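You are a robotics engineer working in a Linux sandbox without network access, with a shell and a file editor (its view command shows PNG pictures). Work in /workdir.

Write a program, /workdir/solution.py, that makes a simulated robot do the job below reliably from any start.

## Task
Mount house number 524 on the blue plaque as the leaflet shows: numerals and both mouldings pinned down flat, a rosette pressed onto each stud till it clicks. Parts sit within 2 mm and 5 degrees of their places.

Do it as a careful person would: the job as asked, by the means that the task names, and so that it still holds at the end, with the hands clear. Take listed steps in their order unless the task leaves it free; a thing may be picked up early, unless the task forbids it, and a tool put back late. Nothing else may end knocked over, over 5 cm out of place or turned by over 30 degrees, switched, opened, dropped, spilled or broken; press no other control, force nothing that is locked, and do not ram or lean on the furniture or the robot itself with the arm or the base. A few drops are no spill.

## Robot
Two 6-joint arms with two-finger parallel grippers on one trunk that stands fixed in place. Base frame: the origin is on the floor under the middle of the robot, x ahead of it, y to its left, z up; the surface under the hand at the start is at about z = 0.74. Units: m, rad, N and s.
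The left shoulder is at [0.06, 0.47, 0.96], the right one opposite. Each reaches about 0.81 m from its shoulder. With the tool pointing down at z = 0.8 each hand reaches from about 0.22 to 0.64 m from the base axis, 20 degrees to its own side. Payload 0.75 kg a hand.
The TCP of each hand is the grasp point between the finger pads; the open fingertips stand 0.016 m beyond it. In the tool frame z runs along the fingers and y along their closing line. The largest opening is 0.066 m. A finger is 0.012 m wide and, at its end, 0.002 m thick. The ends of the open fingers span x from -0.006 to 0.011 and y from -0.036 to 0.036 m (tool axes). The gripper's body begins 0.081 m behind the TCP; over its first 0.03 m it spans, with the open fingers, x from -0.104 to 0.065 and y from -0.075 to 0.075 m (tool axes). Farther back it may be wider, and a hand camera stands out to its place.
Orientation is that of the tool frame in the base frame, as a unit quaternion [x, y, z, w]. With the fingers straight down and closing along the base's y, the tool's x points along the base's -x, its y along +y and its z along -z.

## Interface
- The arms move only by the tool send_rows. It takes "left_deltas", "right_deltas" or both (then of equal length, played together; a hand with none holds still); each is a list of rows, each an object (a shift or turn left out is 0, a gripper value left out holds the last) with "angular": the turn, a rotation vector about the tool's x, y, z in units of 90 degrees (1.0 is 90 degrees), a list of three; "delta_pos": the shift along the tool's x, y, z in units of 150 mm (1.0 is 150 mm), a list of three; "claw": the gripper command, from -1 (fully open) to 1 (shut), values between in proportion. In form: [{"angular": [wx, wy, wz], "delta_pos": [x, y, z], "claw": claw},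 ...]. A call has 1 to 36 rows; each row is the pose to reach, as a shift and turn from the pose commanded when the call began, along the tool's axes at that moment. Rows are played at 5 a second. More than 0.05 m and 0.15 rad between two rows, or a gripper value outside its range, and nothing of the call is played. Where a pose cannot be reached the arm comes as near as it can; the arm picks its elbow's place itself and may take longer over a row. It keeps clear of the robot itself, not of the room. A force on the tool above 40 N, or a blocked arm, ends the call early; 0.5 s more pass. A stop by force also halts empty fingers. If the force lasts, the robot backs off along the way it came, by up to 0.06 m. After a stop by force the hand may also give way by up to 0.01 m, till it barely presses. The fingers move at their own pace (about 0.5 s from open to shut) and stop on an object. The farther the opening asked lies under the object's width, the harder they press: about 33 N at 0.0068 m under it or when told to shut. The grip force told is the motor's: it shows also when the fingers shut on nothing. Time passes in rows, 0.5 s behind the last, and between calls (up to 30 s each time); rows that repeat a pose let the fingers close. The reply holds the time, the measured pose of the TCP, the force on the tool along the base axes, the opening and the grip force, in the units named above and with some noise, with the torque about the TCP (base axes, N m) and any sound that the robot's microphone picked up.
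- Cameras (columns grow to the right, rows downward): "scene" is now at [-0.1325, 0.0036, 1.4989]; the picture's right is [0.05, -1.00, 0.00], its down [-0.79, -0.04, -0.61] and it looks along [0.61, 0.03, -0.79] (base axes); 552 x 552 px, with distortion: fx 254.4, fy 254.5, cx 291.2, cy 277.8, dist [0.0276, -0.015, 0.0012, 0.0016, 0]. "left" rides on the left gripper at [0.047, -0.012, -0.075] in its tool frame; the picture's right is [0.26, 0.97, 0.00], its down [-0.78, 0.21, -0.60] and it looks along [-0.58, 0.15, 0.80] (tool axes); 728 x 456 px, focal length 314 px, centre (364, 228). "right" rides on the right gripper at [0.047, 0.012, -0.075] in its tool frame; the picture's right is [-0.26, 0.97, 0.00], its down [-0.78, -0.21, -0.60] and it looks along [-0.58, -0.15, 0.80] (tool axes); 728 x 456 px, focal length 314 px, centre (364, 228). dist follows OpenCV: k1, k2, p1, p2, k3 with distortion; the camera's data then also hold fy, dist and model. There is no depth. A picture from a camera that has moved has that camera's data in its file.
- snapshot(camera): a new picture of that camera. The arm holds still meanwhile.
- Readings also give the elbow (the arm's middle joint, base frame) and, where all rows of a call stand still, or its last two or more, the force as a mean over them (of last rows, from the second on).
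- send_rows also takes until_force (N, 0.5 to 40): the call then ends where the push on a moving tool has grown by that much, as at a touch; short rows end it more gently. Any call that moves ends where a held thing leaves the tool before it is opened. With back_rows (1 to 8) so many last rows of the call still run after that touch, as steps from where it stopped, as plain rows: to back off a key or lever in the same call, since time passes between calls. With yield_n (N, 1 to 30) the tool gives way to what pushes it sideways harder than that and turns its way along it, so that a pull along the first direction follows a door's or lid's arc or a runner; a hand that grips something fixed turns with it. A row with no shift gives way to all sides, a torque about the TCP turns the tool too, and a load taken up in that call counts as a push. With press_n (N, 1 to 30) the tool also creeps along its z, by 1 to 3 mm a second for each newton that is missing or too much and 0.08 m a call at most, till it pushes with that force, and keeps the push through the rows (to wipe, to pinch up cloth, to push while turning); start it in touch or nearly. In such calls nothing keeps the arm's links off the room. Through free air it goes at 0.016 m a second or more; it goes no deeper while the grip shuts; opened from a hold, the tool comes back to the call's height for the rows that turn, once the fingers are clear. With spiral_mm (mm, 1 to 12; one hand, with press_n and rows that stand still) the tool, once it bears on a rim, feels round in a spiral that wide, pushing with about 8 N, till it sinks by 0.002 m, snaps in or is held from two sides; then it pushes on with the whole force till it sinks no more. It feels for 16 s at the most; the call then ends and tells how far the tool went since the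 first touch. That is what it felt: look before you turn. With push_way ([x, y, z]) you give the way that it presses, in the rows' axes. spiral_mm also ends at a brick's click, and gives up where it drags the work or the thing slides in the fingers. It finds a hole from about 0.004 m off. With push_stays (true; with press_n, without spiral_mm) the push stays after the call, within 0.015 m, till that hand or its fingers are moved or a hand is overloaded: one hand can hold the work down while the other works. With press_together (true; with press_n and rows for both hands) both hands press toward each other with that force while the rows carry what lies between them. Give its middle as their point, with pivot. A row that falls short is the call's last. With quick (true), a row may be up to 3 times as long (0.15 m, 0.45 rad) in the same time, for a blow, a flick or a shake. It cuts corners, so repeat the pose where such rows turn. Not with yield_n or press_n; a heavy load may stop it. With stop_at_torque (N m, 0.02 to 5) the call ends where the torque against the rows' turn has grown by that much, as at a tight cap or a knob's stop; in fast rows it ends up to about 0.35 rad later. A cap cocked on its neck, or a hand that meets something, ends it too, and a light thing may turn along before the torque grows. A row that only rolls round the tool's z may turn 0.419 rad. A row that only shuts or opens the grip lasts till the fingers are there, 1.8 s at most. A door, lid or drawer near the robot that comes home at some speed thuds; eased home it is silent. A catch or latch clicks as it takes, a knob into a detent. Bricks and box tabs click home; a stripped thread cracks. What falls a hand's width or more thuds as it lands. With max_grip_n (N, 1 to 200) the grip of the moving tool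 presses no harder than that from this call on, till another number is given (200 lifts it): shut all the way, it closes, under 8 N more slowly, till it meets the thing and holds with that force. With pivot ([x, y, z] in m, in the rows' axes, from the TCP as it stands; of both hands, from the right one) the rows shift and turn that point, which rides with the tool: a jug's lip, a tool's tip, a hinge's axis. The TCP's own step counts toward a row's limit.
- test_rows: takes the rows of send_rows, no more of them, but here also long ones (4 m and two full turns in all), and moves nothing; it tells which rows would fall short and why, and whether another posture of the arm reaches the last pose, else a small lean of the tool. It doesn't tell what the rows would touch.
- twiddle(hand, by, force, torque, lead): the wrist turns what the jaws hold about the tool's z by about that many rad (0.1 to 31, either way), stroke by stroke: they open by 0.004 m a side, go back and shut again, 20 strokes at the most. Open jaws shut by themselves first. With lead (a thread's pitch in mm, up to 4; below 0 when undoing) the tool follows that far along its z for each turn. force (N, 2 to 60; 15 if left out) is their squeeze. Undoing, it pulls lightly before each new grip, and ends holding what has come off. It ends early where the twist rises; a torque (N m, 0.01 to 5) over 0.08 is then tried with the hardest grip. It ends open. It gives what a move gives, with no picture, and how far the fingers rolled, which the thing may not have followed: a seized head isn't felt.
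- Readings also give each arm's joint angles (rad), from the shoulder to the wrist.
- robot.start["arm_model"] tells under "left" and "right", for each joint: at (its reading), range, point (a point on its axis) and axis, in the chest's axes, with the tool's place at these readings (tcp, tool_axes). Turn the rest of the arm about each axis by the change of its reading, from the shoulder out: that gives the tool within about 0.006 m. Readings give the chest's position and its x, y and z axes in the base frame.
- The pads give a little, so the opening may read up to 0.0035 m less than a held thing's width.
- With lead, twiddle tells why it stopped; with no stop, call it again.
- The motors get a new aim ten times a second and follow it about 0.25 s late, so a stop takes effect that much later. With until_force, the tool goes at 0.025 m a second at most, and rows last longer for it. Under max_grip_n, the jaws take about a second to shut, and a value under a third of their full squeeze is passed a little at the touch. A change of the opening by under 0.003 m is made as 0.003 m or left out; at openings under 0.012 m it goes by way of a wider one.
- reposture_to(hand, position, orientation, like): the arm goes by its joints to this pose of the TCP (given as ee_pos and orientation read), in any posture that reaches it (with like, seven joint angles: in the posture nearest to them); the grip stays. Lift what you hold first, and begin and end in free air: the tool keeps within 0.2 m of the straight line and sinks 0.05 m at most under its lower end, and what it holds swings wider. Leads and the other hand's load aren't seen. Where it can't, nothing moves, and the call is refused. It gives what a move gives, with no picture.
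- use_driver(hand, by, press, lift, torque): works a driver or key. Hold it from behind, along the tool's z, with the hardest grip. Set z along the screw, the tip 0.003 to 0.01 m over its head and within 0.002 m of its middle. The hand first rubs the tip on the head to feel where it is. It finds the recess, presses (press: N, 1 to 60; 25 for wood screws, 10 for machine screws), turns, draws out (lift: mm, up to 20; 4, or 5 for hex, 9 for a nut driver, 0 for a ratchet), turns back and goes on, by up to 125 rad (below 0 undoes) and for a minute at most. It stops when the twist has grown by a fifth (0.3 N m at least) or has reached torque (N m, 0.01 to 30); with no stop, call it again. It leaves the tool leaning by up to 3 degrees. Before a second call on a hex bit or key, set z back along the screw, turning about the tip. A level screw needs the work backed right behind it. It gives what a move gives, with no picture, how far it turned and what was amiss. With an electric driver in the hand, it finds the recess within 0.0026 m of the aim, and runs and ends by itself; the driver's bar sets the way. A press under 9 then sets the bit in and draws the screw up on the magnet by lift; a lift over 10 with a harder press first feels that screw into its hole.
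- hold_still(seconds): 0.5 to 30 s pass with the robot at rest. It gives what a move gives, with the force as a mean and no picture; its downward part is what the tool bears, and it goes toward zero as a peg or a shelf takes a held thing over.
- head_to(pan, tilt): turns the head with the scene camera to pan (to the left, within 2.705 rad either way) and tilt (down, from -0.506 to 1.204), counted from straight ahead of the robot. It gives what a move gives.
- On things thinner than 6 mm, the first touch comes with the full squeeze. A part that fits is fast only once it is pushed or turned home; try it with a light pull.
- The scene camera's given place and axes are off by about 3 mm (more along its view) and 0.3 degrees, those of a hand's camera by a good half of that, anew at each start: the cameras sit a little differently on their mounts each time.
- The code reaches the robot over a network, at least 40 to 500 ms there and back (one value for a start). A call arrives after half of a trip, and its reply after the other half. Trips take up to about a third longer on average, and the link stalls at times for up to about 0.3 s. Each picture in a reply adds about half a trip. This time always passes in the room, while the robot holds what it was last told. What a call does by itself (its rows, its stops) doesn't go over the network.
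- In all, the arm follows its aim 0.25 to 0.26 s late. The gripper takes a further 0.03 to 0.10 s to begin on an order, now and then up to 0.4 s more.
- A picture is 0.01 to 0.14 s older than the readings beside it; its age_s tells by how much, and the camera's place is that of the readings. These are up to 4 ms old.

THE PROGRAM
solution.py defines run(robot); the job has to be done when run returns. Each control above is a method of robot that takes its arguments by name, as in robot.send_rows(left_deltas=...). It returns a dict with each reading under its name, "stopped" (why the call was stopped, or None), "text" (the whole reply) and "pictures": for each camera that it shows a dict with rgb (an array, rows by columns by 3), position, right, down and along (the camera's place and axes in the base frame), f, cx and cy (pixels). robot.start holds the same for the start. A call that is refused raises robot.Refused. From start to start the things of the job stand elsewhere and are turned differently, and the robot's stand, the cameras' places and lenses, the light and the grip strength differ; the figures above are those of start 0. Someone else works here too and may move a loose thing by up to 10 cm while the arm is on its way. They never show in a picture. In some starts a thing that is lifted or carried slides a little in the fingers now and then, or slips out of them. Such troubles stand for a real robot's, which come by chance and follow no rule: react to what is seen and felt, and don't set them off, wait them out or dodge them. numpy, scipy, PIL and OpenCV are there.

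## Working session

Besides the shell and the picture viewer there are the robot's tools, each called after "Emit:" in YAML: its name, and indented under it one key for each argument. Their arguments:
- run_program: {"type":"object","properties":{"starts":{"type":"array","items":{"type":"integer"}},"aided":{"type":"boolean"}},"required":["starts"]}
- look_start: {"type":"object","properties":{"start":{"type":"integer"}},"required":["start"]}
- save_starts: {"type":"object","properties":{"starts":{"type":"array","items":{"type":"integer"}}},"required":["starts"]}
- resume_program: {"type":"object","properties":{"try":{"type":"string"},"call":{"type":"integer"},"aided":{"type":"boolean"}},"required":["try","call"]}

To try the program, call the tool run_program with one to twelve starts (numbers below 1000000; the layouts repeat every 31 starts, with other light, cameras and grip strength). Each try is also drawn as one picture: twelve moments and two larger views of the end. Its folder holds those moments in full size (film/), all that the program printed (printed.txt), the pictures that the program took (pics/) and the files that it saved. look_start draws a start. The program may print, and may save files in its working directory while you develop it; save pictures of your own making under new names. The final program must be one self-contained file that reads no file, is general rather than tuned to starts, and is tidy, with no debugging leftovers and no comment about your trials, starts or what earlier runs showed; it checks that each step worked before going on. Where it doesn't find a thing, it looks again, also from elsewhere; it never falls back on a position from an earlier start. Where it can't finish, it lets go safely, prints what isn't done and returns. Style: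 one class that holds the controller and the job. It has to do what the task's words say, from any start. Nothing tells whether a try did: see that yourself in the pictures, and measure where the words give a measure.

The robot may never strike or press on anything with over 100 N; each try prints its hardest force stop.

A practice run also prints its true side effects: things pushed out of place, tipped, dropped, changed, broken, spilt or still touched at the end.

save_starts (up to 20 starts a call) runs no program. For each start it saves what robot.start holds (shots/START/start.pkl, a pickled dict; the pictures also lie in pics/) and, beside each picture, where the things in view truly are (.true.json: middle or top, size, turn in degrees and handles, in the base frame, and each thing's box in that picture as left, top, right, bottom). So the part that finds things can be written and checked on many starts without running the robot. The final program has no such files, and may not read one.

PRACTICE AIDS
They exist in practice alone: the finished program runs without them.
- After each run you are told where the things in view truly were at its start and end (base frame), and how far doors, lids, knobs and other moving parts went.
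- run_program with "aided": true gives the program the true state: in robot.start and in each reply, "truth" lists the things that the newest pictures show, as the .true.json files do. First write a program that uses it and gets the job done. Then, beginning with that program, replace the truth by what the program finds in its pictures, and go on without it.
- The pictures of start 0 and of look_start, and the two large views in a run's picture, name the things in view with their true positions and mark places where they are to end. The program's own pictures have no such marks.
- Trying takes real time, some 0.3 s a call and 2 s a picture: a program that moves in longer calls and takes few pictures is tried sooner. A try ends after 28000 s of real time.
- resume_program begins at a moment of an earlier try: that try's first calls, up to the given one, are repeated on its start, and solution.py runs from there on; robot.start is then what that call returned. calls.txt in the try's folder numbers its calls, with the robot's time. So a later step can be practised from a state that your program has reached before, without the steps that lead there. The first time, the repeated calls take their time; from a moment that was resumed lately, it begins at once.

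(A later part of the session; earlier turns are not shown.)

```bash
cd /workdir && wc -l src/*.py && cat src/d_job.py
```

```text
   295 src/a_head.py
   311 src/b_arm.py
   425 src/c_see.py
   774 src/d_job.py
    89 src/z_dev.py
  1894 total
    # ------------------------------------------------------------------ drawing the plaque within reach

    def clearance_map(self, extra):
        """A function that tells how far points on the table lie from the trays, the robot's base and a further spot."""
        cell, corner = 5 * MM, np.array([0.0, -0.9])
        free = np.zeros((361, 201), np.uint8)
        free[:, int(TABLE_FREE[0] / cell):int(TABLE_FREE[1] / cell)] = 1
        things = [carry(frame, at_height(TRAYS[hand].outline, 0))[:, :2] for hand, frame in self.trays.items()]
        for outline in things + [extra]:
            cv2.fillConvexPoly(free, cv2.convexHull(np.round((outline - corner) / cell).astype(np.int32)), 0)
        distance = (cv2.distanceTransform(free, cv2.DIST_L2, 3) - cv2.distanceTransform(1 - free, cv2.DIST_L2, 3)) * cell
        return lambda points: self.sample(distance, (points[..., :2] - corner) / cell)

    @staticmethod
    def dragged(plaques, studs, shifts):
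        """Where plaques end when each is drawn by a stud, about which it is free to turn."""
        places, yaws = carry(plaques, studs[:, None])[:, 0], heading(plaques)
        bearing, radius = np.arctan2(studs[:, 1], studs[:, 0]), np.linalg.norm(studs, axis=1)
        for _ in range(12):
            across = np.cos(yaws + bearing) * shifts[:, 1] - np.sin(yaws + bearing) * shifts[:, 0]
            yaws = yaws + across / 12 * radius / (radius ** 2 + DRAG_RADIUS ** 2)
        return flat(*(places + shifts).T, yaws) @ flat(*(-studs).T, 0)

    @staticmethod
    def poking(arm, point, lean=None):
        """Tool pose that faces away from the shoulder with the fingertips at a point, leaning as little as it can."""
        away = (point - arm.shoulder)[:2]
        if lean is None:
            lean = np.arcsin(np.clip((np.linalg.norm(away) - 0.565) / 0.216, 0, 0.65))
        return pointing(point, np.arctan2(away[1], away[0]), lean)

    def strokes(self, plaques, clearance):
        """All strokes that may follow some poses of the plaque: whence, arm, stud, shift, outcome and cost; or None."""
        arms, studs = [arm for arm in self.arms.values() if not arm.load], self.uncovered(STUDS)
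        shifts = np.vstack([at_height(circle(length), 0) for length in (0.04, 0.08, 0.12, 0.17, 0.23)])
        whence, arm, stud, shift = np.indices((len(plaques), len(arms), len(studs), len(shifts))).reshape(4, -1)
        start = carry(plaques, studs)[whence, stud]
        ends = np.array([start, start + shifts[shift]])
        reach = np.linalg.norm((ends - np.array([each.shoulder for each in arms])[arm])[..., :2], axis=2)
        off_base = ends[..., 0] - TABLE_FREE[0]
        able = (reach.max(0) < 0.64) & (reach.min(0) > 0.36) & (off_base[0] > 0.04) & (off_base[1] > 0.055)
        if not able.any():
            return None
        whence, arm, stud, shift = whence[able], arm[able], studs[stud[able]], shifts[shift[able]]
        cost = 1 + 3 * np.linalg.norm(shift, axis=1) + (np.maximum(reach.max(0)[able] - 0.57, 0) / 0.06) ** 2
        margin = np.minimum(clearance(carry(plaques, RIM)).min(1), 0.02)[whence]
        for share in (0.25, 0.5, 0.75, 1):
            outcome = self.dragged(plaques[whence], stud, share * shift)
            cost += (np.maximum(margin - clearance(carry(outcome, RIM)).min(1), 0) / 0.012) ** 2
        cost += (np.maximum(TABLE_FREE[0] + 0.055 - carry(outcome, studs)[..., 0].min(1), 0) / 0.008) ** 2
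        return whence, [arms[i] for i in arm], stud, shift, outcome, cost

    def placing_strain(self, step, plaques, tools):
        """Strain of placing a part, for each pose of the plaque, each tool pose on the part and each way round."""
        seats = step.seat @ flat(0, 0, 0, step.part.turns)
        return self.strain(step.arm, plaques[:, None, None] @ (seats @ tools[:, None]))

    def hardship(self, step, picking, plaques):
        """For poses of the plaque: the strain of a step, given that of its grips at picking, and that of the steps soon after."""
        def least(later, picking=None):
            count = later.part.usual.sum() // len(later.part.turns)
            extra = 0 if picking is None else picking.reshape(-1, count).min(0) - picking.min()
            return (self.placing_strain(later, plaques, later.part.grips[:count]).min(2) + extra).min(1)

        rest = [np.minimum(least(later), 4) for later in self.steps
                if later is not step and not later.done and later.part.hand == step.part.hand]
        return np.minimum(least(step, picking), 8 + 20 * self.distance(step.arm, plaques @ step.seat)), sum(rest)

    def plan_stroke(self, step, lying, picking):
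        """The first of up to two strokes that ease the coming steps most, or None if the plaque lies well enough."""
        plaques = self.plaque()[None]
        now, later = self.hardship(step, picking, plaques)
        if now[0] < 1.2 or not len(self.uncovered(STUDS)):
            return None
        clearance = self.clearance_map(carry(lying, step.part.body)[:, :2])
        best, choice, spent, firsts = (2 * now + later)[0] - 0.3, None, np.zeros(1), None
        for _ in range(2):
            strokes = self.strokes(plaques, clearance)
            if not strokes:
                break
            whence, arms, studs, shifts, plaques, cost = strokes
            firsts = [firsts[i] for i in whence] if firsts else list(zip(arms, studs, shifts))
            now, later = self.hardship(step, picking, plaques)
            spent = spent[whence] + cost
            total = spent + 2 * now + later
            if total.min() < best:
                best, choice = total.min(), firsts[total.argmin()]
            keep = np.argsort(total)[:30]
            plaques, spent, firsts = plaques[keep], spent[keep], [firsts[i] for i in keep]
        return choice

    def drag(self, arm, stud, shift):
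        """Draws the plaque over the table by a stud."""
        self.calibrate(arm)
        start = carry(self.plaque(), stud)
        lean = max(np.arccos(-self.poking(arm, point)[2, 2]) for point in (start, start + shift))

        def at(height, share=0.0):
            return self.poking(arm, carry(self.plaque(), stud) + share * shift + (0, 0, height + 5 * MM * np.sin(lean)), lean)

        self.travel(arm, at(0.035))
        if not self.sight_plaque(self.look(arm.hand)):
            self.find_plaque(arm)
            if np.linalg.norm(carry(self.plaque(), stud) - start) > 0.01:
                return
            self.travel(arm, at(0.035))
        self.move(arm, at(0.014), stride=0.004, ease=True, learn=True, opening=0.028)
        self.creep(arm, at(-2 * MM), learn=False)
        self.sink_to(arm, at(1 * MM))
        if self.push(arm) > TOUCH:
            self.relax(arm)
        self.set_fingers(arm, 0)
        before = self.true_tool(arm)
        try:
            if abs(self.gap(arm) - STUD_WIDTH) > 2 * MM:
                raise RuntimeError("the stud was missed")
            count = int(np.ceil(np.linalg.norm(shift) / 0.02))
            self.move(arm, *[at(-3 * MM, share) for share in np.arange(1, count + 1) / count], stride=0.008)
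            self.relax(arm)
        finally:
            went = (carry(self.true_tool(arm), TIP) - carry(before, TIP)) * (1, 1, 0)
            self.reset_plaque(self.dragged(self.plaque()[None], stud[None], went[None])[0], 0.006, 0.08)
        self.set_fingers(arm, 0.028)
        self.find_plaque(arm)

    # ------------------------------------------------------------------ finding and taking a part

    def refine(self, view, part, frame, spread, reaches=(14, 10, 7, 5, 3, 2, 2)):
        """Fits a part that lies at about a pose; the result's spread serves as that of the next look."""
        found = self.fit([(view, part.shape, np.eye(4))], inverse(view.camera) @ frame, spread, reaches)
        if part.other_shape and found.support < (0.8 if part is MOULDING else 0.55):
            other = self.fit([(view, part.other_shape, np.eye(4))], inverse(view.camera) @ frame, spread, reaches)
            found = other if other.support > found.support + 0.15 else found
        found.spread = np.linalg.inv(np.linalg.inv(spread) + found.info / 6) + doubt(0.7, 0.25)
        return found

    def is_on_plaque(self, frame):
        return np.all(np.abs(carry(inverse(self.plaque()), frame[:3, 3])[:2]) < BOARD.max(0))

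    def is_spoken_for(self, part, frame):
        """Whether a part fitted at a pose is rather the hanger or a mounted part. An unlike part may lie on top of that."""
        middle = carry(inverse(self.plaque()) @ frame, np.array([0, 0, part.body[:, 2].min() / 2]))
        taken = [(step.seat[:3, 3], step.part.shape.outline, np.inf if step.part is part else 1 * MM)
                 for step in self.steps if step.done and step.part.shape.colour is part.shape.colour]
        return any(np.all(np.abs(middle - top)[:2] < np.abs(outline).max(0) + 8 * MM) and middle[2] < top[2] + above
                   for top, outline, above in taken + [(HANGER, circle(0.008), np.inf)])

    def is_orange(self, view, part, found):
        """Whether most of what lies within a fitted outline is too red to be gold."""
        pixels = self.project(view, found.seen, 0.6 * part.body + 0.4 * part.body.mean(0))[None]
        red, green, blue = np.log(self.sample(view.rgb, pixels)[self.sample(view.free, pixels) > 0] + 12).T
        return 2 * (red - green > 0.33 * np.maximum(red - blue, 0.3)).sum() > len(red)

    def marks_shown(self, view, part, found):
        """How well the marks on a part's underside bear out a fitted pose; below 0 if they should show and do not."""
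        if inverse(found.seen)[2, 3] > part.body[:, 2].min():
            view = self.without(view, (found.seen, part.body))
        fits = [self.fit([(view, mark, np.eye(4))], found.seen, doubt((1, 0.7, 0.7), 0.01), (5, 3, 2)) for mark in part.marks]
        return min(sum(each.count - 0.25 * each.shown for each in fits) / 15, 1)

    def pins_stand_up(self, view, found):
        """Whether a moulding that is fitted with its back upwards shows the grey spot of a pin on its gold."""
        rgb, free, places = self.top_view(view, found.seen @ pose((0, 0, -THICK - 2 * MM)), (0.135, 0.012), 0.5 * MM)
        level = lustre(cv2.GaussianBlur(rgb, (0, 0), 1.5)) * free
        around = np.maximum(ndimage.grey_closing(level, (15, 1)), ndimage.grey_closing(level, (1, 25)))
        near_pin = np.all(np.abs(np.abs(places) - (0.095, 0, 0)) < (0.015, 2.2 * MM, 1), axis=2)
        return found.frame[2, 2] < -0.7 and (free & near_pin & (level < np.minimum(around - 0.35, 0.45))).sum() >= 10

    def find_ends(self, view, frame, spread, *reaches):
        """The pose of a moulding, slid along itself to where its ends show best."""
        fits = [self.refine(view, MOULDING, frame @ pose((x * MM, 0, 0)), spread, *reaches) for x in (0, -13, 13, -26, 26)]
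        return max(fits, key=lambda found: found.support + 0.025 * np.minimum(found.sides[:2], 5).sum()).frame

    def recognise(self, view, part, frame, spread, *reaches, attitudes=None):
        """Fits a part that may have fallen, in each of its attitudes; returns the one that the picture bears out best."""
        middle, fits = pose((0, 0, part.body[:, 2].min() / 2)), []
        if part is MOULDING and not attitudes:
            frame = self.find_ends(view, frame, spread, *reaches)
        for turn in attitudes or part.attitudes:
            change = middle @ pose(turn=np.multiply(turn, DEG)) @ inverse(middle)
            back = adjoint(inverse(change))
            found = self.refine(view, part, frame @ change, back @ spread @ back.T, *reaches)
            marks = 1 if part is MOULDING and self.pins_stand_up(view, found) else self.marks_shown(view, part, found)
            found.rank, found.change = found.support + 0.5 * marks + 0.06 * (found.frame[2, 2] - np.any(turn)), change
            fits.append(found)
        return max(fits, key=lambda found: found.rank)

    def tilted_matches(self, view, part, frame):
        """The best matches of a numeral's face or back, at any tilt, near a pose."""
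        planes = [flat(*frame[:3, 3], yaw) @ pose(turn=(0, tilt, 0)) for tilt in np.array([0, 22, 44, 90, 140, 160, 180]) * DEG
                  for yaw in np.linspace(0, 2 * np.pi, 1 + round(12 * np.sin(tilt)), endpoint=False)]
        ray, matches = unit(view.camera[:3, 3] - frame[:3, 3]), []
        for plane in planes:
            if abs(plane[:3, 2] @ ray) > 0.35:
                score, match = self.search(view, plane, (0.065, 0.065), part.shape, 2.5 * MM, np.arange(0, 360, 9) * DEG)[0]
                matches.append((score, match @ pose((0, 0, THICK * (plane[:3, 2] @ ray < 0)))))
        return [match for score, match in sorted(matches, key=lambda entry: -entry[0])[:5] if score > 0.5]

    def spot(self, view, step, middle, half):
        """A step's part around a place in a view, or None. Of several, it is the fallen one or the one hardest to reach."""
        part, fallen = step.part, step.fallen
        is_solid = part.shape.solid is not None
        radius = np.linalg.norm(part.shape.outline, axis=1).max()
        yaws = np.arange(0, 2 * np.pi / len(part.turns), 4 * MM / radius)
        plane = pose((*middle[:2], (TABLE + 16 * MM if fallen else part.rest) - 4 * MM * is_solid))
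        finds = []
        for score, frame in self.search(view, plane, (half, half), part.shape, 2 * MM, yaws, 7):
            ray = unit(view.camera[:3, 3] - frame[:3, 3])
            higher = pose(ray / ray[2] * (FACE - TRAY_FLOOR)) @ frame
            frame = raised(higher if self.is_on_plaque(higher) else frame, 4 * MM * is_solid)
            unlikely = score < (0.4 if fallen else 0.5) or frame[0, 3] > TABLE_FREE[1] + 0.07
            if unlikely or self.is_spoken_for(part, raised(frame, 0.02 * fallen)):
                continue
            for guess in self.tilted_matches(view, part, frame) if fallen and not is_solid else [frame]:
                depth = np.r_[ray @ guess[:3, :3], 0, 0, 0] * 8 * MM
                spread = doubt((4, 4, 1), 5 if fallen else (0.5, 0.5, 2) if is_solid else (3, 3, 4)) + np.outer(depth, depth)
                found = (self.recognise if fallen else self.refine)(view, part, guess, spread, (8, 6, 4, 3, 2, 2))
                found.rank = found.support + (0.15 * (found.sides.min() >= 2) if fallen and part is not MOULDING else score)
                if fallen and is_solid and step.last_seen is not None:
                    away = np.linalg.norm((carry(found.frame, part.body) - step.last_seen)[:, :2], axis=1).min()
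                    found.rank -= min(3 * away, 0.5)
                mistaken = self.is_spoken_for(part, found.frame) or (is_solid and self.is_orange(view, part, found))
                if found.support > 0.6 and not mistaken:
                    finds.append(found)
        best = max(finds, key=lambda found: found.rank, default=None)
< truncated lines 233-481 >
...    self.set_fingers(giver, opening)
        self.park(giver)
        self.check_load(self.look(taker.hand))

    # ------------------------------------------------------------------ setting a part in

    def holding_at(self, arm, seat, height, offset=(0, 0), yaw=0.0):
        """The tool's pose that has its load so high above a seat on the plaque."""
        return self.plaque() @ seat @ flat(*offset, height, yaw) @ inverse(arm.load.held)

    def pin_heights(self, seat, part, frame):
        """How far the pins of a part at a pose stand above where they are when it is seated."""
        return (carry(inverse(self.plaque() @ seat) @ frame, part.pins) - part.pins)[:, 2]

    def load_height(self, arm, seat):
        return self.pin_heights(seat, arm.load.part, self.true_tool(arm) @ arm.load.held)

    def watch(self, arm, seat=None):
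        """Measures the load in the fingers and the plaque under it; tells whether the plaque was seen."""
        view = self.look(arm.hand)
        self.check_load(view)
        seen = self.sight_plaque(view)
        if seen and seat is not None and arm.load.part is MOULDING and self.load_height(arm, seat).mean() > 6.5 * MM:
            self.measure_standing(view)
        return seen

    def lower(self, arm, seat, offset, *aims):
        """Lowers the load to one height over its seat after the other, till it stands on something; returns its height."""
        for aim in aims:
            self.creep(arm, self.holding_at(arm, seat, aim, offset), learn=False)
            height = self.load_height(arm, seat).mean()
            if height > aim + 3 * MM:
                break
        return height

    def wiggle(self, arm, seat, offset, height):
        """Turns and shifts a part that stands on its pins to and fro under a light push, so that they find their holes."""
        pins = arm.load.part.pins
        line = (pins[1] - pins[0])[:2]
        phases = np.linspace(0, 1, 25)[1:]
        self.move(arm, *[self.holding_at(arm, seat, height, offset + 2 * MM * np.sin(2 * np.pi * phase) * unit(line),
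                                         5 * MM / np.linalg.norm(line) * np.sin(6 * np.pi * phase)) for phase in phases], force=5)

    def measure_standing(self, view):
        """Only one end of a held moulding shows. Standing on both pins it is level, which tells how far it has slid."""
        load = view.arm.load
        frame = self.true_tool(view.arm, view.q) @ load.held
        level = raised(frame @ pose(turn=(0, frame[2, 0], 0)), FACE - load.part.pins[0, 2] - frame[2, 3])
        found = self.refine(view, load.part, level, doubt((8, 0.5, 0.2), (0.3, 0.05, 0.4)))
        if found.support > 0.6 and found.sides[:2].max() >= 2:
            load.taken = load.held = view.arm.mount @ found.seen

    def slip_on(self, arm, seat, offset):
        """Lowers a rosette over its stud; tells whether it went on or stayed standing on the stud's head."""
        for aim in (4 * MM, 1.5 * MM):
            self.creep(arm, self.holding_at(arm, seat, aim, offset), learn=False)
            place = (inverse(self.plaque() @ seat) @ self.true_tool(arm) @ arm.load.held)[:3, 3]
            if place[2] < 3.5 * MM:
                break
            if place[2] > 5 * MM and np.linalg.norm(place[:2] - offset) > 1.9 * MM:
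                return False
        self.follow(arm, [self.joints(arm)], force=5)
        return self.load_height(arm, seat).max() < 4.3 * MM

    def pin_in(self, arm, seat, offset):
        """Lowers a part's pins into their holes, feeling round if it stands on them; tells whether they went in."""
        height = self.lower(arm, seat, offset, 8.5 * MM, 4 * MM, -2 * MM)
        if height > 2.5 * MM:
            self.wiggle(arm, seat, offset, height)
            self.lower(arm, seat, offset, 4 * MM, -2 * MM)
        self.loosen_plaque(1.5 * MM, 0.4 * DEG)
        self.watch(arm, seat)
        return self.load_height(arm, seat).max() < 4.5 * MM

    def engage(self, arm, seat):
        """Brings the load from above its seat into it, with a new aim for each attempt."""
        part = arm.load.part
        for offset in FEELERS:
            self.move(arm, self.holding_at(arm, seat, part.entry + 0.016), stride=0.004, ease=True, learn=True)
            self.creep(arm, self.holding_at(arm, seat, part.entry + 5 * MM, offset))
            self.watch(arm)
            if (self.slip_on(arm, seat, offset) or self.snapped) if part.snaps else self.pin_in(arm, seat, offset):
                return
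            self.move(arm, raised(self.true_tool(arm), 0.02), stride=0.004, ease=True)
            self.loosen_plaque(1.5 * MM, 0.4 * DEG)
            self.watch(arm)
        raise RuntimeError("the part did not find its place")

    def place(self, arm, step):
        """Carries the load to its place, sets it in and lets go."""
        for attempt in range(3):
            strain = self.placing_strain(step, self.plaque()[None], inverse(arm.load.held)[None])[0, 0]
            seat = step.seat @ flat(0, 0, 0, step.part.turns[strain.argmin()])
            if self.posture(arm, self.holding_at(arm, seat, 0)) is None:
                self.put_down(arm, step)
                raise RuntimeError("its place is out of reach")
            self.travel(arm, self.holding_at(arm, seat, 0.048))
            before = self.plaque()
            if self.watch(arm) or attempt == 2:
                break
            self.find_plaque(arm)
            if np.linalg.norm((self.plaque() - before)[:2, 3]) < 4 * MM:
                self.travel(arm, self.holding_at(arm, seat, 0.048))
                break
        step.delivered, step.last_seen = True, carry(self.plaque(), step.seat[:3, 3])
        self.engage(arm, seat)
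        self.let_go(arm)

    def let_go(self, arm):
        self.relax(arm)
        opening, arm.load = arm.load.width + arm.load.part.margins[1], None
        self.set_fingers(arm, opening)
        self.loosen_plaque(2 * MM, 0.5 * DEG)
        self.rise(arm)

    def put_down(self, arm, step):
        """Sets the load back where it was taken."""
        goal = arm.load.origin @ inverse(arm.load.held)
        self.travel(arm, raised(goal, 0.028))
        self.creep(arm, raised(goal, 0.014))
        self.creep(arm, raised(goal, 0.002), learn=False)
        self.note_fall(step, arm.load.origin[:3, 3])
        self.let_go(arm)

    def press(self, arm, step):
        """Presses a rosette that sits on its stud with the shut fingertips till it snaps."""
        def at(height):
            return self.poking(arm, carry(self.plaque(), step.seat[:3, 3]) + (0, 0, height))

        self.travel(arm, at(0.045))
        self.sight_plaque(self.look(arm.hand))
        self.set_fingers(arm, 0)
        self.move(arm, at(0.014), stride=0.004, ease=True, learn=True)
        self.creep(arm, at(2 * MM), learn=False)
        for force in (11, 14, 17):
            if not self.snapped:
                self.follow(arm, [self.joints(arm)], force=force)
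        self.relax(arm)
        self.loosen_plaque(2 * MM, 0.5 * DEG)
        self.rise(arm)

    def judge(self, view, step):
        """A step's part at its place in a view (None if it does not show there), and whether it is seated."""
        part, seat = step.part, self.plaque() @ step.seat
        fit = self.recognise if step.fallen and part is MOULDING else self.refine
        found = fit(view, part, seat, doubt((0.7, 0.7, 3), part.rocking))
        if found.support < 0.65 or found.count < 30:
            return None, False
        spots = part.pins * (1, 1, 0)
        misses = carry(inverse(seat) @ found.frame, spots) - spots
        return found, np.all(np.abs(misses) < np.array([2.0, 2.0, 2.0 if part.snaps else 3.0]) * MM)

    def inspect(self, arm, step):
        """Judges a step's place from close by, looking again from elsewhere unless the part is plainly seated."""
        found = None
        for height in (0.07, 0.1, 0.085):
            points = carry(self.plaque() @ step.seat, step.part.body[::2])
            around = carry(self.plaque(), np.vstack([RINGS, RIM]))
            worth = np.r_[np.full(len(points), 3 / len(points)), np.full(len(around), 1 / len(around))]
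            yaws = heading(self.true_tool(arm) @ FINGERS_DOWN) + np.array([-30, 0, 30]) * DEG * (1 + 2 * (height > 0.07))
            self.travel(arm, self.vantage(arm, np.vstack([points, around]), worth, height, yaws))
            view = self.look(arm.hand)
            if not self.sight_plaque(self.without(view, (inverse(view.camera) @ self.plaque() @ step.seat, step.part.body))):
                self.find_plaque(arm)
                continue
            view.camera = self.true_tool(arm, view.q) @ arm.mount
            found, seated = self.judge(view, step)
            if seated or (found and height > 0.07):
                return found, seated
        return found, False

    # ------------------------------------------------------------------ the job

    def fetch(self, step):
        """Finds a step's part, draws the plaque within reach if need be, and takes the part; returns the arm that has it."""
        found, step.found, step.delivered, self.snapped = step.found, None, False, False
        for leeway in (0.02, 0.03, 0.05, 0.08):
            found = found or self.locate(step)
            if found.support > 0.9:
                step.last_seen = found.frame[:3, 3]
            for _ in range(5):
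                taker, picking = self.choose_arms(step, self.levelled(found.frame))
                stroke = self.plan_stroke(step, self.levelled(found.frame), picking)
                if stroke is None:
                    break
                riding = inverse(self.plaque()) @ found.frame if self.is_on_plaque(found.frame) else None
                self.drag(*stroke)
                found.frame = found.frame if riding is None else self.plaque() @ riding
            for arm in (step.arm, taker):
                self.calibrate(arm)
            found = self.pick(taker, step, found, leeway)
            if taker.load:
                return taker
        raise RuntimeError("the part does not lie still")

    def note_fall(self, step, place):
        """From now on, this part and its like are looked for near a place and in any attitude."""
        for like in self.steps:
            if like.part is step.part:
                like.fallen, like.last_seen = True, place

    def recover(self, step):
        """After a failed check: frees and lifts the hands, and lays down a part that has failed to go in again and again."""
        busy = [arm for arm in self.arms.values() if arm.load or not arm.parked]
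        for arm in busy:
            if arm.load and self.gap(arm) < arm.load.width / 2:
                arm.load = None
                self.note_fall(step, self.true_tool(arm)[:3, 3])
            elif step.part.snaps and self.snapped:
                arm.load = None
            self.relax(arm)
            if not arm.load and self.gap(arm) < FULL_OPEN - 0.005:
                self.set_fingers(arm, self.gap(arm) + 0.012)
        self.loosen_plaque(3 * MM, 1 * DEG)
        for arm in sorted(busy, key=lambda arm: arm.load is not None):
            self.rise(arm)
            if arm.load:
                arm.load.setbacks += 1
                if arm.load.setbacks >= 2:
                    self.put_down(arm, step)

    def mount(self, step):
        """Does one step of the leaflet and checks it. After trouble it begins anew, unless the part is at its place by then."""
        troubled = False
        for step.setbacks in range(12):
            try:
                if troubled:
                    self.recover(step)
                holder = next((arm for arm in self.arms.values() if arm.load), None)
                if holder or not (troubled and step.delivered and self.inspect(step.arm, step)[0]):
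                    holder = holder or self.fetch(step)
                    step.arm = holder if holder.load.from_above else self.partner(holder)
                    if step.arm is not holder:
                        self.hand_over(holder, step)
                    self.place(step.arm, step)
                if step.part.snaps and not self.snapped:
                    self.press(step.arm, step)
                step.found, seated = self.inspect(step.arm, step)
                if seated or (step.part.snaps and self.snapped and step.found):
                    step.done = True
                    print(f"{step.name}: mounted")
                    return
                print(f"{step.name}: not seated; trying again")
                step.fallen |= step.found is None
                troubled = False
            except self.troubles as trouble:
                print(f"{step.name}: {trouble}; trying again")
                troubled = True
        raise RuntimeError(f"the {step.name} could not be mounted")

    def next_step(self):
        """The leaflet's next step, or None. Of like parts, whose order is free, it is the one farthest from the arm."""
        waiting = [step for step in self.steps if not step.done]
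        return max((step for step in waiting if step.part is waiting[0].part), default=None,
                   key=lambda step: self.distance(step.arm, self.plaque() @ step.seat))

    def review(self):
        """Looks the finished plaque over, and marks as not done what has come loose since it was mounted."""
        arm = self.steps[-1].arm
        view = self.view_plaque(arm, self.plaque(), 0.12)
        seen = self.sight_plaque(view)
        for step in [step for step in self.steps if not (seen and self.judge(view, step)[1])]:
            step.found, seated = self.inspect(arm, step)
            step.done = seated or bool(step.part.snaps and step.found)
            if step.done and not seated:
                self.snapped = False
                self.press(step.arm, step)

    def finish(self, step):
        """Lays down what is still held and takes both hands away."""
        for arm in self.arms.values():
            try:
                self.recover(step)
                if arm.load:
                    self.put_down(arm, step)
                self.park(arm)
            except self.troubles as trouble:
                print(f"The {arm.hand} hand could not be cleared: {trouble}")

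    def work(self):
        step = self.steps[0]
        try:
            for arm in self.arms.values():
                self.calibrate_mount(arm)
            self.calibrate(self.arms["left"], self.survey())
            for _ in range(3):
                while self.next_step():
                    step = self.next_step()
                    self.mount(step)
                self.review()
                if not self.next_step():
                    break
        except self.troubles as trouble:
            print(f"Stopped: {trouble}")
        self.finish(step)
        missing = [step.name for step in self.steps if not step.done]
        print("Not done: " + ", ".join(missing) if missing else "House number 524 is mounted.")


def run(robot):
    Mounter(robot).work()
```

```bash
cd /workdir && sed -n 230,485p src/d_job.py
```

```text
        return max(rivals, key=lambda found: self.distance(view.arm, found.frame), default=best)

    def locate(self, step):
        """Looks for a step's part: first where it was last seen and in its tray, then all over the table with both hands."""
        home = self.arms[step.part.hand]
        x, y = np.meshgrid(np.arange(0.24, 0.78, 0.03), np.arange(-0.69, 0.7, 0.03))
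        places = np.c_[x.ravel(), y.ravel(), np.full(x.size, step.part.rest)]
        in_tray = np.all(np.abs(carry(inverse(self.trays[home.hand]), places))[:, :2] < TRAYS[home.hand].outline[2], axis=1)
        worth = 1.0 * (places[:, 1] * np.sign(home.shoulder[1]) > -0.3) + 0.1 + 20 * in_tray
        if step.last_seen is not None:
            worth += 100 * np.exp(-(np.linalg.norm((places - step.last_seen)[:, :2], axis=1) / 0.07) ** 2)
        for attempt in range(16):
            arm = self.partner(home) if attempt // 4 % 2 and attempt > 5 else home
            step.fallen |= attempt >= 3
            self.calibrate(arm)
            yaws = np.array([-25, 0, 25] if attempt < 3 else range(0, 360, 45)) * DEG
            self.travel(arm, self.vantage(arm, places, worth, (0.16, 0.19, 0.13)[attempt % 3], yaws))
            view = self.look(arm.hand)
            found = self.spot(view, step, carry(view.camera, np.array([0, -0.03, 0.28])), 0.28)
            if found:
                return found
            worth *= 1 - 0.85 * self.clarity(self.without_fingers(view, FULL_OPEN - 0.016), view.camera[None], places)[0]
        raise RuntimeError("the part is not to be found")

    def picking_strain(self, arm, part, lying):
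        """Strain of each grip on a part at a pose; more if it is unusual, needs a handover, spans a rim or has missed."""
        tools = lying @ part.grips
        strain = self.strain(arm, tools) + 1.5 * ~part.usual + 5 * ~part.from_above
        for frame, outline in [(self.plaque(), BOARD)] + [(self.trays[hand], TRAYS[hand].outline) for hand in TRAYS]:
            local = inverse(frame) @ tools
            beyond = (np.abs(carry(local, TIP)[:, :2]) - outline.max(0)) / 0.022
            strain += 4 * (beyond.max(1) < 1.5) * (np.exp(-beyond ** 2) * np.abs(local[:, :2, 1])).sum(1)
        for missed in self.missed_grips:
            apart = np.linalg.norm(carry(tools, TIP) - carry(missed, TIP), axis=1)
            strain += 2.5 * ((apart < 0.012) & (np.abs(tools[:, :3, 1] @ missed[:3, 1]) > 0.9))
        return strain

    def choose_arms(self, step, lying):
        """Settles which arm is to place a part; returns the arm that is to take it and its grips' strain for placing it."""
        part = step.part
        options = [(self.picking_strain(arm, part, lying), arm) for arm in self.arms.values()]
        strain, taker = min(options, key=lambda option: option[0].min() + 3 * (option[1].hand != part.hand))
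        if not np.isfinite(strain.min()):
            raise RuntimeError("the part lies out of reach")
        direct = part.from_above[strain.argmin()]
        step.arm = taker if direct else self.partner(taker)
        return taker, strain[part.from_above] if direct else np.zeros(part.from_above.sum())

    def choose_grip(self, arm, step, lying):
        """The number of the grip that is easiest both for taking and for placing a part; after setbacks, another easy one."""
        part = step.part
        cost = self.picking_strain(arm, part, lying)
        if arm is step.arm:
            cost += np.where(part.from_above, self.placing_strain(step, self.plaque()[None], part.grips)[0].min(1), np.inf)
        else:
            for number in np.flatnonzero(np.isfinite(cost)):
                cost[number] += self.crowding(part, part.grips[number], part.widths[number]).min()
        cost += 0.3 * step.setbacks * np.random.default_rng(step.setbacks).random(len(cost))
        for best in np.argsort(cost)[:np.isfinite(cost).sum()]:
            if all(self.posture(arm, raised(lying @ part.grips[best], height)) is not None for height in (0, 0.06)):
                return best
        raise RuntimeError("no grip reaches both the part and its place")

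    def peek(self, arm, part, lying, grip):
        """A pose over a part, turned as for gripping it, from which all of it shows."""
        back, height = (grid.ravel() for grid in np.meshgrid(np.arange(0, 0.17, 0.015), (0.035, 0.06, 0.09)))
        tool = lying @ grip
        along = unit(tool[:2, 0])
        tools = flat(back * along[0], back * along[1], height, 0) @ tool
        shown = (self.clarity(self.blank_view(arm), tools @ arm.mount, carry(lying, 1.15 * part.body)) > 0).mean(1)
        order = np.argsort(back + 2 * height - 2 * shown + 0.02 * self.strain(arm, tools))
        return next((tools[i] for i in order if self.posture(arm, tools[i]) is not None), raised(tool, 0.035))

    @staticmethod
    def levelled(frame):
        """A measured pose, set level if it is nearly so."""
        return flat(*frame[:3, 3], heading(frame)) if frame[2, 2] > np.cos(4 * DEG) else frame

    def pick(self, arm, step, found, leeway):
        """Closes in on a part, looking twice more, takes it and lifts it. If it lies far otherwise than thought, returns how."""
        part, rough = step.part, found
        choice = self.choose_grip(arm, step, self.levelled(rough.frame))
        grip, width = part.grips[choice], part.widths[choice]
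        self.travel(arm, self.peek(arm, part, self.levelled(rough.frame), grip))
        view = self.look(arm.hand)
        found = (self.recognise if step.fallen else self.refine)(view, part, rough.frame, rough.spread + doubt(2, 0.4))
        if found.support < 0.7 or found.sides.min() < 2:
            found = self.spot(view, step, rough.frame[:3, 3], 0.16)
            if not found or (found.sides[:2].min() if step.setbacks < 2 else found.sides[:2].max()) < 2:
                raise RuntimeError("the part is no longer where it was")
        found.frame = max(found.frame @ flat(0, 0, 0, part.turns), key=lambda frame: (frame * rough.frame)[:3, :3].sum())
        if np.linalg.norm(twist(inverse(rough.frame) @ found.frame) * [1, 1, 1, 0.07, 0.07, 0.07]) > leeway:
            return found
        step.last_seen = found.frame[:3, 3]

        def above(height):
            tool = self.levelled(found.frame) @ grip
            return pose(height * unit((0, 0, 1) - tool[2, 1] * tool[:3, 1])) @ tool

        self.move(arm, above(0.034), stride=0.012)
        self.move(arm, above(0.02), stride=0.003, ease=True, learn=True)
        found = self.refine(self.look(arm.hand), part, found.frame, found.spread)
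        if found.support < 0.6:
            raise RuntimeError("the part is no longer where it was")
        lying = self.levelled(found.frame)
        for margin in (part.margins[int(self.is_on_plaque(lying))], 5 * MM):
            self.move(arm, above(0), stride=0.003, ease=True, learn=True, opening=width + margin)
            self.sink_to(arm, above(0))
            if self.true_tool(arm)[2, 3] < above(3.5 * MM)[2, 3]:
                break
            self.move(arm, raised(self.true_tool(arm), 4 * MM), ease=True, opening=width + 5 * MM)
        self.take_hold(arm, part, lying, choice)
        self.rise(arm)
        view = self.look(arm.hand)
        if part is MOULDING and abs(self.gap(arm) - width) < 3 * MM:
            self.correct_roll(view)
        self.check_load(view)
        return None

    def correct_roll(self, view):
        """Settles which side of a held moulding is up, by its pins and by the fingers' gap: it is wider than it is thick."""
        arm, load = view.arm, view.arm.load
        rolled = (self.gap(arm) < 10.4 * MM) != (load.width < 10.4 * MM)
        turns = MOULDING.attitudes[int(rolled)::2]
        found = self.recognise(view, MOULDING, self.true_tool(arm) @ load.held, doubt((3, 1, 1), 1), attitudes=turns)
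        if found.support < 0.3 and not rolled:
            return
        load.origin, load.held, load.taken = load.origin @ found.change, load.held @ found.change, load.held @ found.change
        load.width, load.from_above = self.gap(arm), load.held[2, 2] < -0.7

    def take_hold(self, arm, part, frame, choice):
        """Shuts the fingers on a part at a pose and checks that they have it."""
        grip, width = part.grips[choice], part.widths[choice]
        self.set_fingers(arm, 0)
        if abs(self.gap(arm) - width) > 3.5 * MM:
            self.missed_grips.append(frame @ grip)
            raise RuntimeError("the grip missed the part")
        miss = twist(inverse(self.true_tool(arm)) @ frame @ grip) * [1, 0, 1, 0, 1, 0]
        held = nudged(np.eye(4), miss) @ inverse(grip)
        arm.load = SimpleNamespace(part=part, width=width, from_above=part.from_above[choice], held=held, taken=held,
                                   origin=frame, unseen=0, setbacks=0)

    def check_load(self, view):
        """Measures how the part sits in the fingers; it may have slid between the pads."""
        arm = view.arm
        load, part = arm.load, arm.load.part
        if self.gap(arm) < load.width / 2:
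            raise RuntimeError("the part has slipped out of the fingers")

        def attempt(start, millimetres, degrees):
            spread = doubt(millimetres, degrees, inverse(start) @ pose(TIP - (0, 0, 3 * MM)))
            return self.refine(view, part, self.true_tool(arm, view.q) @ start, spread)

        def merit(found):
            return found.support + 0.15 * (found.sides[:2].max() >= 2)

        found = attempt(load.taken, *part.loose)
        if merit(found) < 0.95:
            starts = [pose(TIP + (x * MM, 0, z * MM), (0, turn * DEG, 0)) @ pose(-TIP) @ load.taken
                      for x, z in ((0, 0), (-6, 0), (6, 0), (0, 4), (0, -4)) for turn in (0, -7, 7, -16, 16)]
            slid = max((attempt(start, *part.loose) for start in starts), key=merit)
            if slid.support > 0.55 and merit(slid) > merit(found) + 0.1:
                found, load.taken = slid, arm.mount @ slid.seen
        if found.support > 0.45:
            load.held, load.unseen = arm.mount @ found.seen, 0
            return
        load.unseen += 1
        if load.unseen >= 3:
            raise RuntimeError("the part cannot be made out in the fingers")

    # ------------------------------------------------------------------ turning a fallen part up, from hand to hand

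    @staticmethod
    def crowding(part, holding, held_width):
        """For each grip on a part, a cost that grows as its hand nears the one that holds the part; infinite if they touch."""
        def balls(tool, opening):
            fingers = [(FINGER_BALLS + (0, opening / 2, 0, 0)) * (1, side, 1, 1) for side in (1, -1)]
            middles, radii = np.hsplit(np.vstack([*fingers, PALM_BALLS]), [3])
            return carry(tool, middles), radii

        theirs, their_radii = balls(holding, held_width + 5 * MM)
        others = [balls(grip, width + part.margins[1]) for grip, width in zip(part.grips, part.widths)]
        room = np.array([(np.linalg.norm(ours[:, None] - theirs, axis=2) - radii - their_radii.T).min()
                         for ours, radii in others])
        return np.where(part.from_above & (room > 0), np.exp(1 - room / (5 * MM)), np.inf)

    def plan_handover(self, giver, step):
        """The pose in which a held part is best offered to the other hand, and the number of that hand's grip on it."""
        part, holding = step.part, inverse(giver.load.held)
        cost = self.placing_strain(step, self.plaque()[None], part.grips)[0].min(1) + 1.5 * ~part.usual
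        cost += self.crowding(part, holding, giver.load.width)
        numbers = np.flatnonzero(np.isfinite(cost))
        turns = np.array([pose(turn=turn) for turn in Rotation.random(3000, random_state=step.setbacks).as_matrix()])
        offers = np.vstack([pose((x, y, z)) @ turns for x in (0.34, 0.42) for y in (-0.06, 0, 0.06) for z in (0.89, 0.96)])
        body = carry(offers, part.body[[part.body[:, 0].argmin(), part.body[:, 0].argmax()]])
        clear = np.all(body[..., ::2] > (0.28, CRUISE + 0.03), (1, 2))
        giving = np.where(clear, self.strain_aloft(giver, offers @ holding), np.inf)
        keep = np.argsort(giving)[:2500]
        tools = offers[keep, None] @ part.grips[numbers]
        total = giving[keep, None] + cost[numbers] + self.strain_aloft(step.arm, tools)
        for best in np.argsort(total, axis=None)[:min(np.isfinite(total).sum(), 200)]:
            offer, number = offers[keep[best // len(numbers)]], numbers[best % len(numbers)]
            if all(self.posture(arm, offer @ tool @ pose((0, 0, -back))) is not None
                   for arm, tool in ((giver, holding), (step.arm, part.grips[number])) for back in (-0.02, STAND_OFF + 0.01)):
                return offer, number
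        raise RuntimeError("the hands cannot meet round the part")

    def free_spot(self, arm, part):
        """A pose in which an arm can lay the part that it holds on the bare table."""
        grid = np.meshgrid(np.arange(0.3, 0.6, 0.03), np.arange(-0.6, 0.6, 0.03), part.rest - 4 * MM, np.arange(0, 360, 30) * DEG)
        spots = flat(*(axis.ravel() for axis in grid))
        room = self.clearance_map(carry(self.plaque(), RIM)[:, :2])(carry(spots, part.body)).min(1)
        return spots[np.argmin(self.strain(arm, spots @ inverse(arm.load.held)) + 100 * np.maximum(0.04 - room, 0))]

    def hand_over(self, giver, step):
        """Passes a part to the other hand, which takes it by its face and so can set it in."""
        part, taker = step.part, step.arm
        for _ in range(3):
            stroke = self.plan_stroke(step, giver.load.origin, np.zeros(part.from_above.sum()))
            if stroke is None:
                break
            self.drag(*stroke)
        offer, choice = self.plan_handover(giver, step)
        grip = part.grips[choice]
        for arm in (giver, taker):
            self.park(arm)
        giver.aloft = True
        self.glide(giver, offer @ inverse(giver.load.held))
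        self.check_load(self.look(giver.hand))
        frame, spread, seen = self.true_tool(giver) @ giver.load.held, doubt(6, 1.5), False
        taker.aloft = True
        self.glide(taker, frame @ grip @ pose((0, 0, -STAND_OFF)))
        for back in (0.04, 0.022, 0):
            view = self.look(taker.hand)
            starts = [frame] + [pose(shift) @ frame for shift in np.r_[np.eye(3), -np.eye(3)] * 6 * MM if not seen]
            found = max((self.refine(view, part, start, spread) for start in starts), key=lambda found: found.support)
            if found.support > 0.5:
                frame, spread, seen = found.frame, found.spread, True
            if not (seen or back):
                raise RuntimeError("the offered part cannot be made out")
            self.glide(taker, frame @ grip @ pose((0, 0, -back)), 0.008, ease=True, opening=part.widths[choice] + part.margins[1])
        self.take_hold(taker, part, frame, choice)
        taker.load.origin = self.free_spot(taker, part)
        opening, giver.load = giver.load.width + 10 * MM, None
        self.set_fingers(giver, opening)
        self.park(giver)
        self.check_load(self.look(taker.hand))

    # ------------------------------------------------------------------ setting a part in

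    def holding_at(self, arm, seat, height, offset=(0, 0), yaw=0.0):
        """The tool's pose that has its load so high above a seat on the plaque."""
        return self.plaque() @ seat @ flat(*offset, height, yaw) @ inverse(arm.load.held)

    def pin_heights(self, seat, part, frame):
        """How far the pins of a part at a pose stand above where they are when it is seated."""
```

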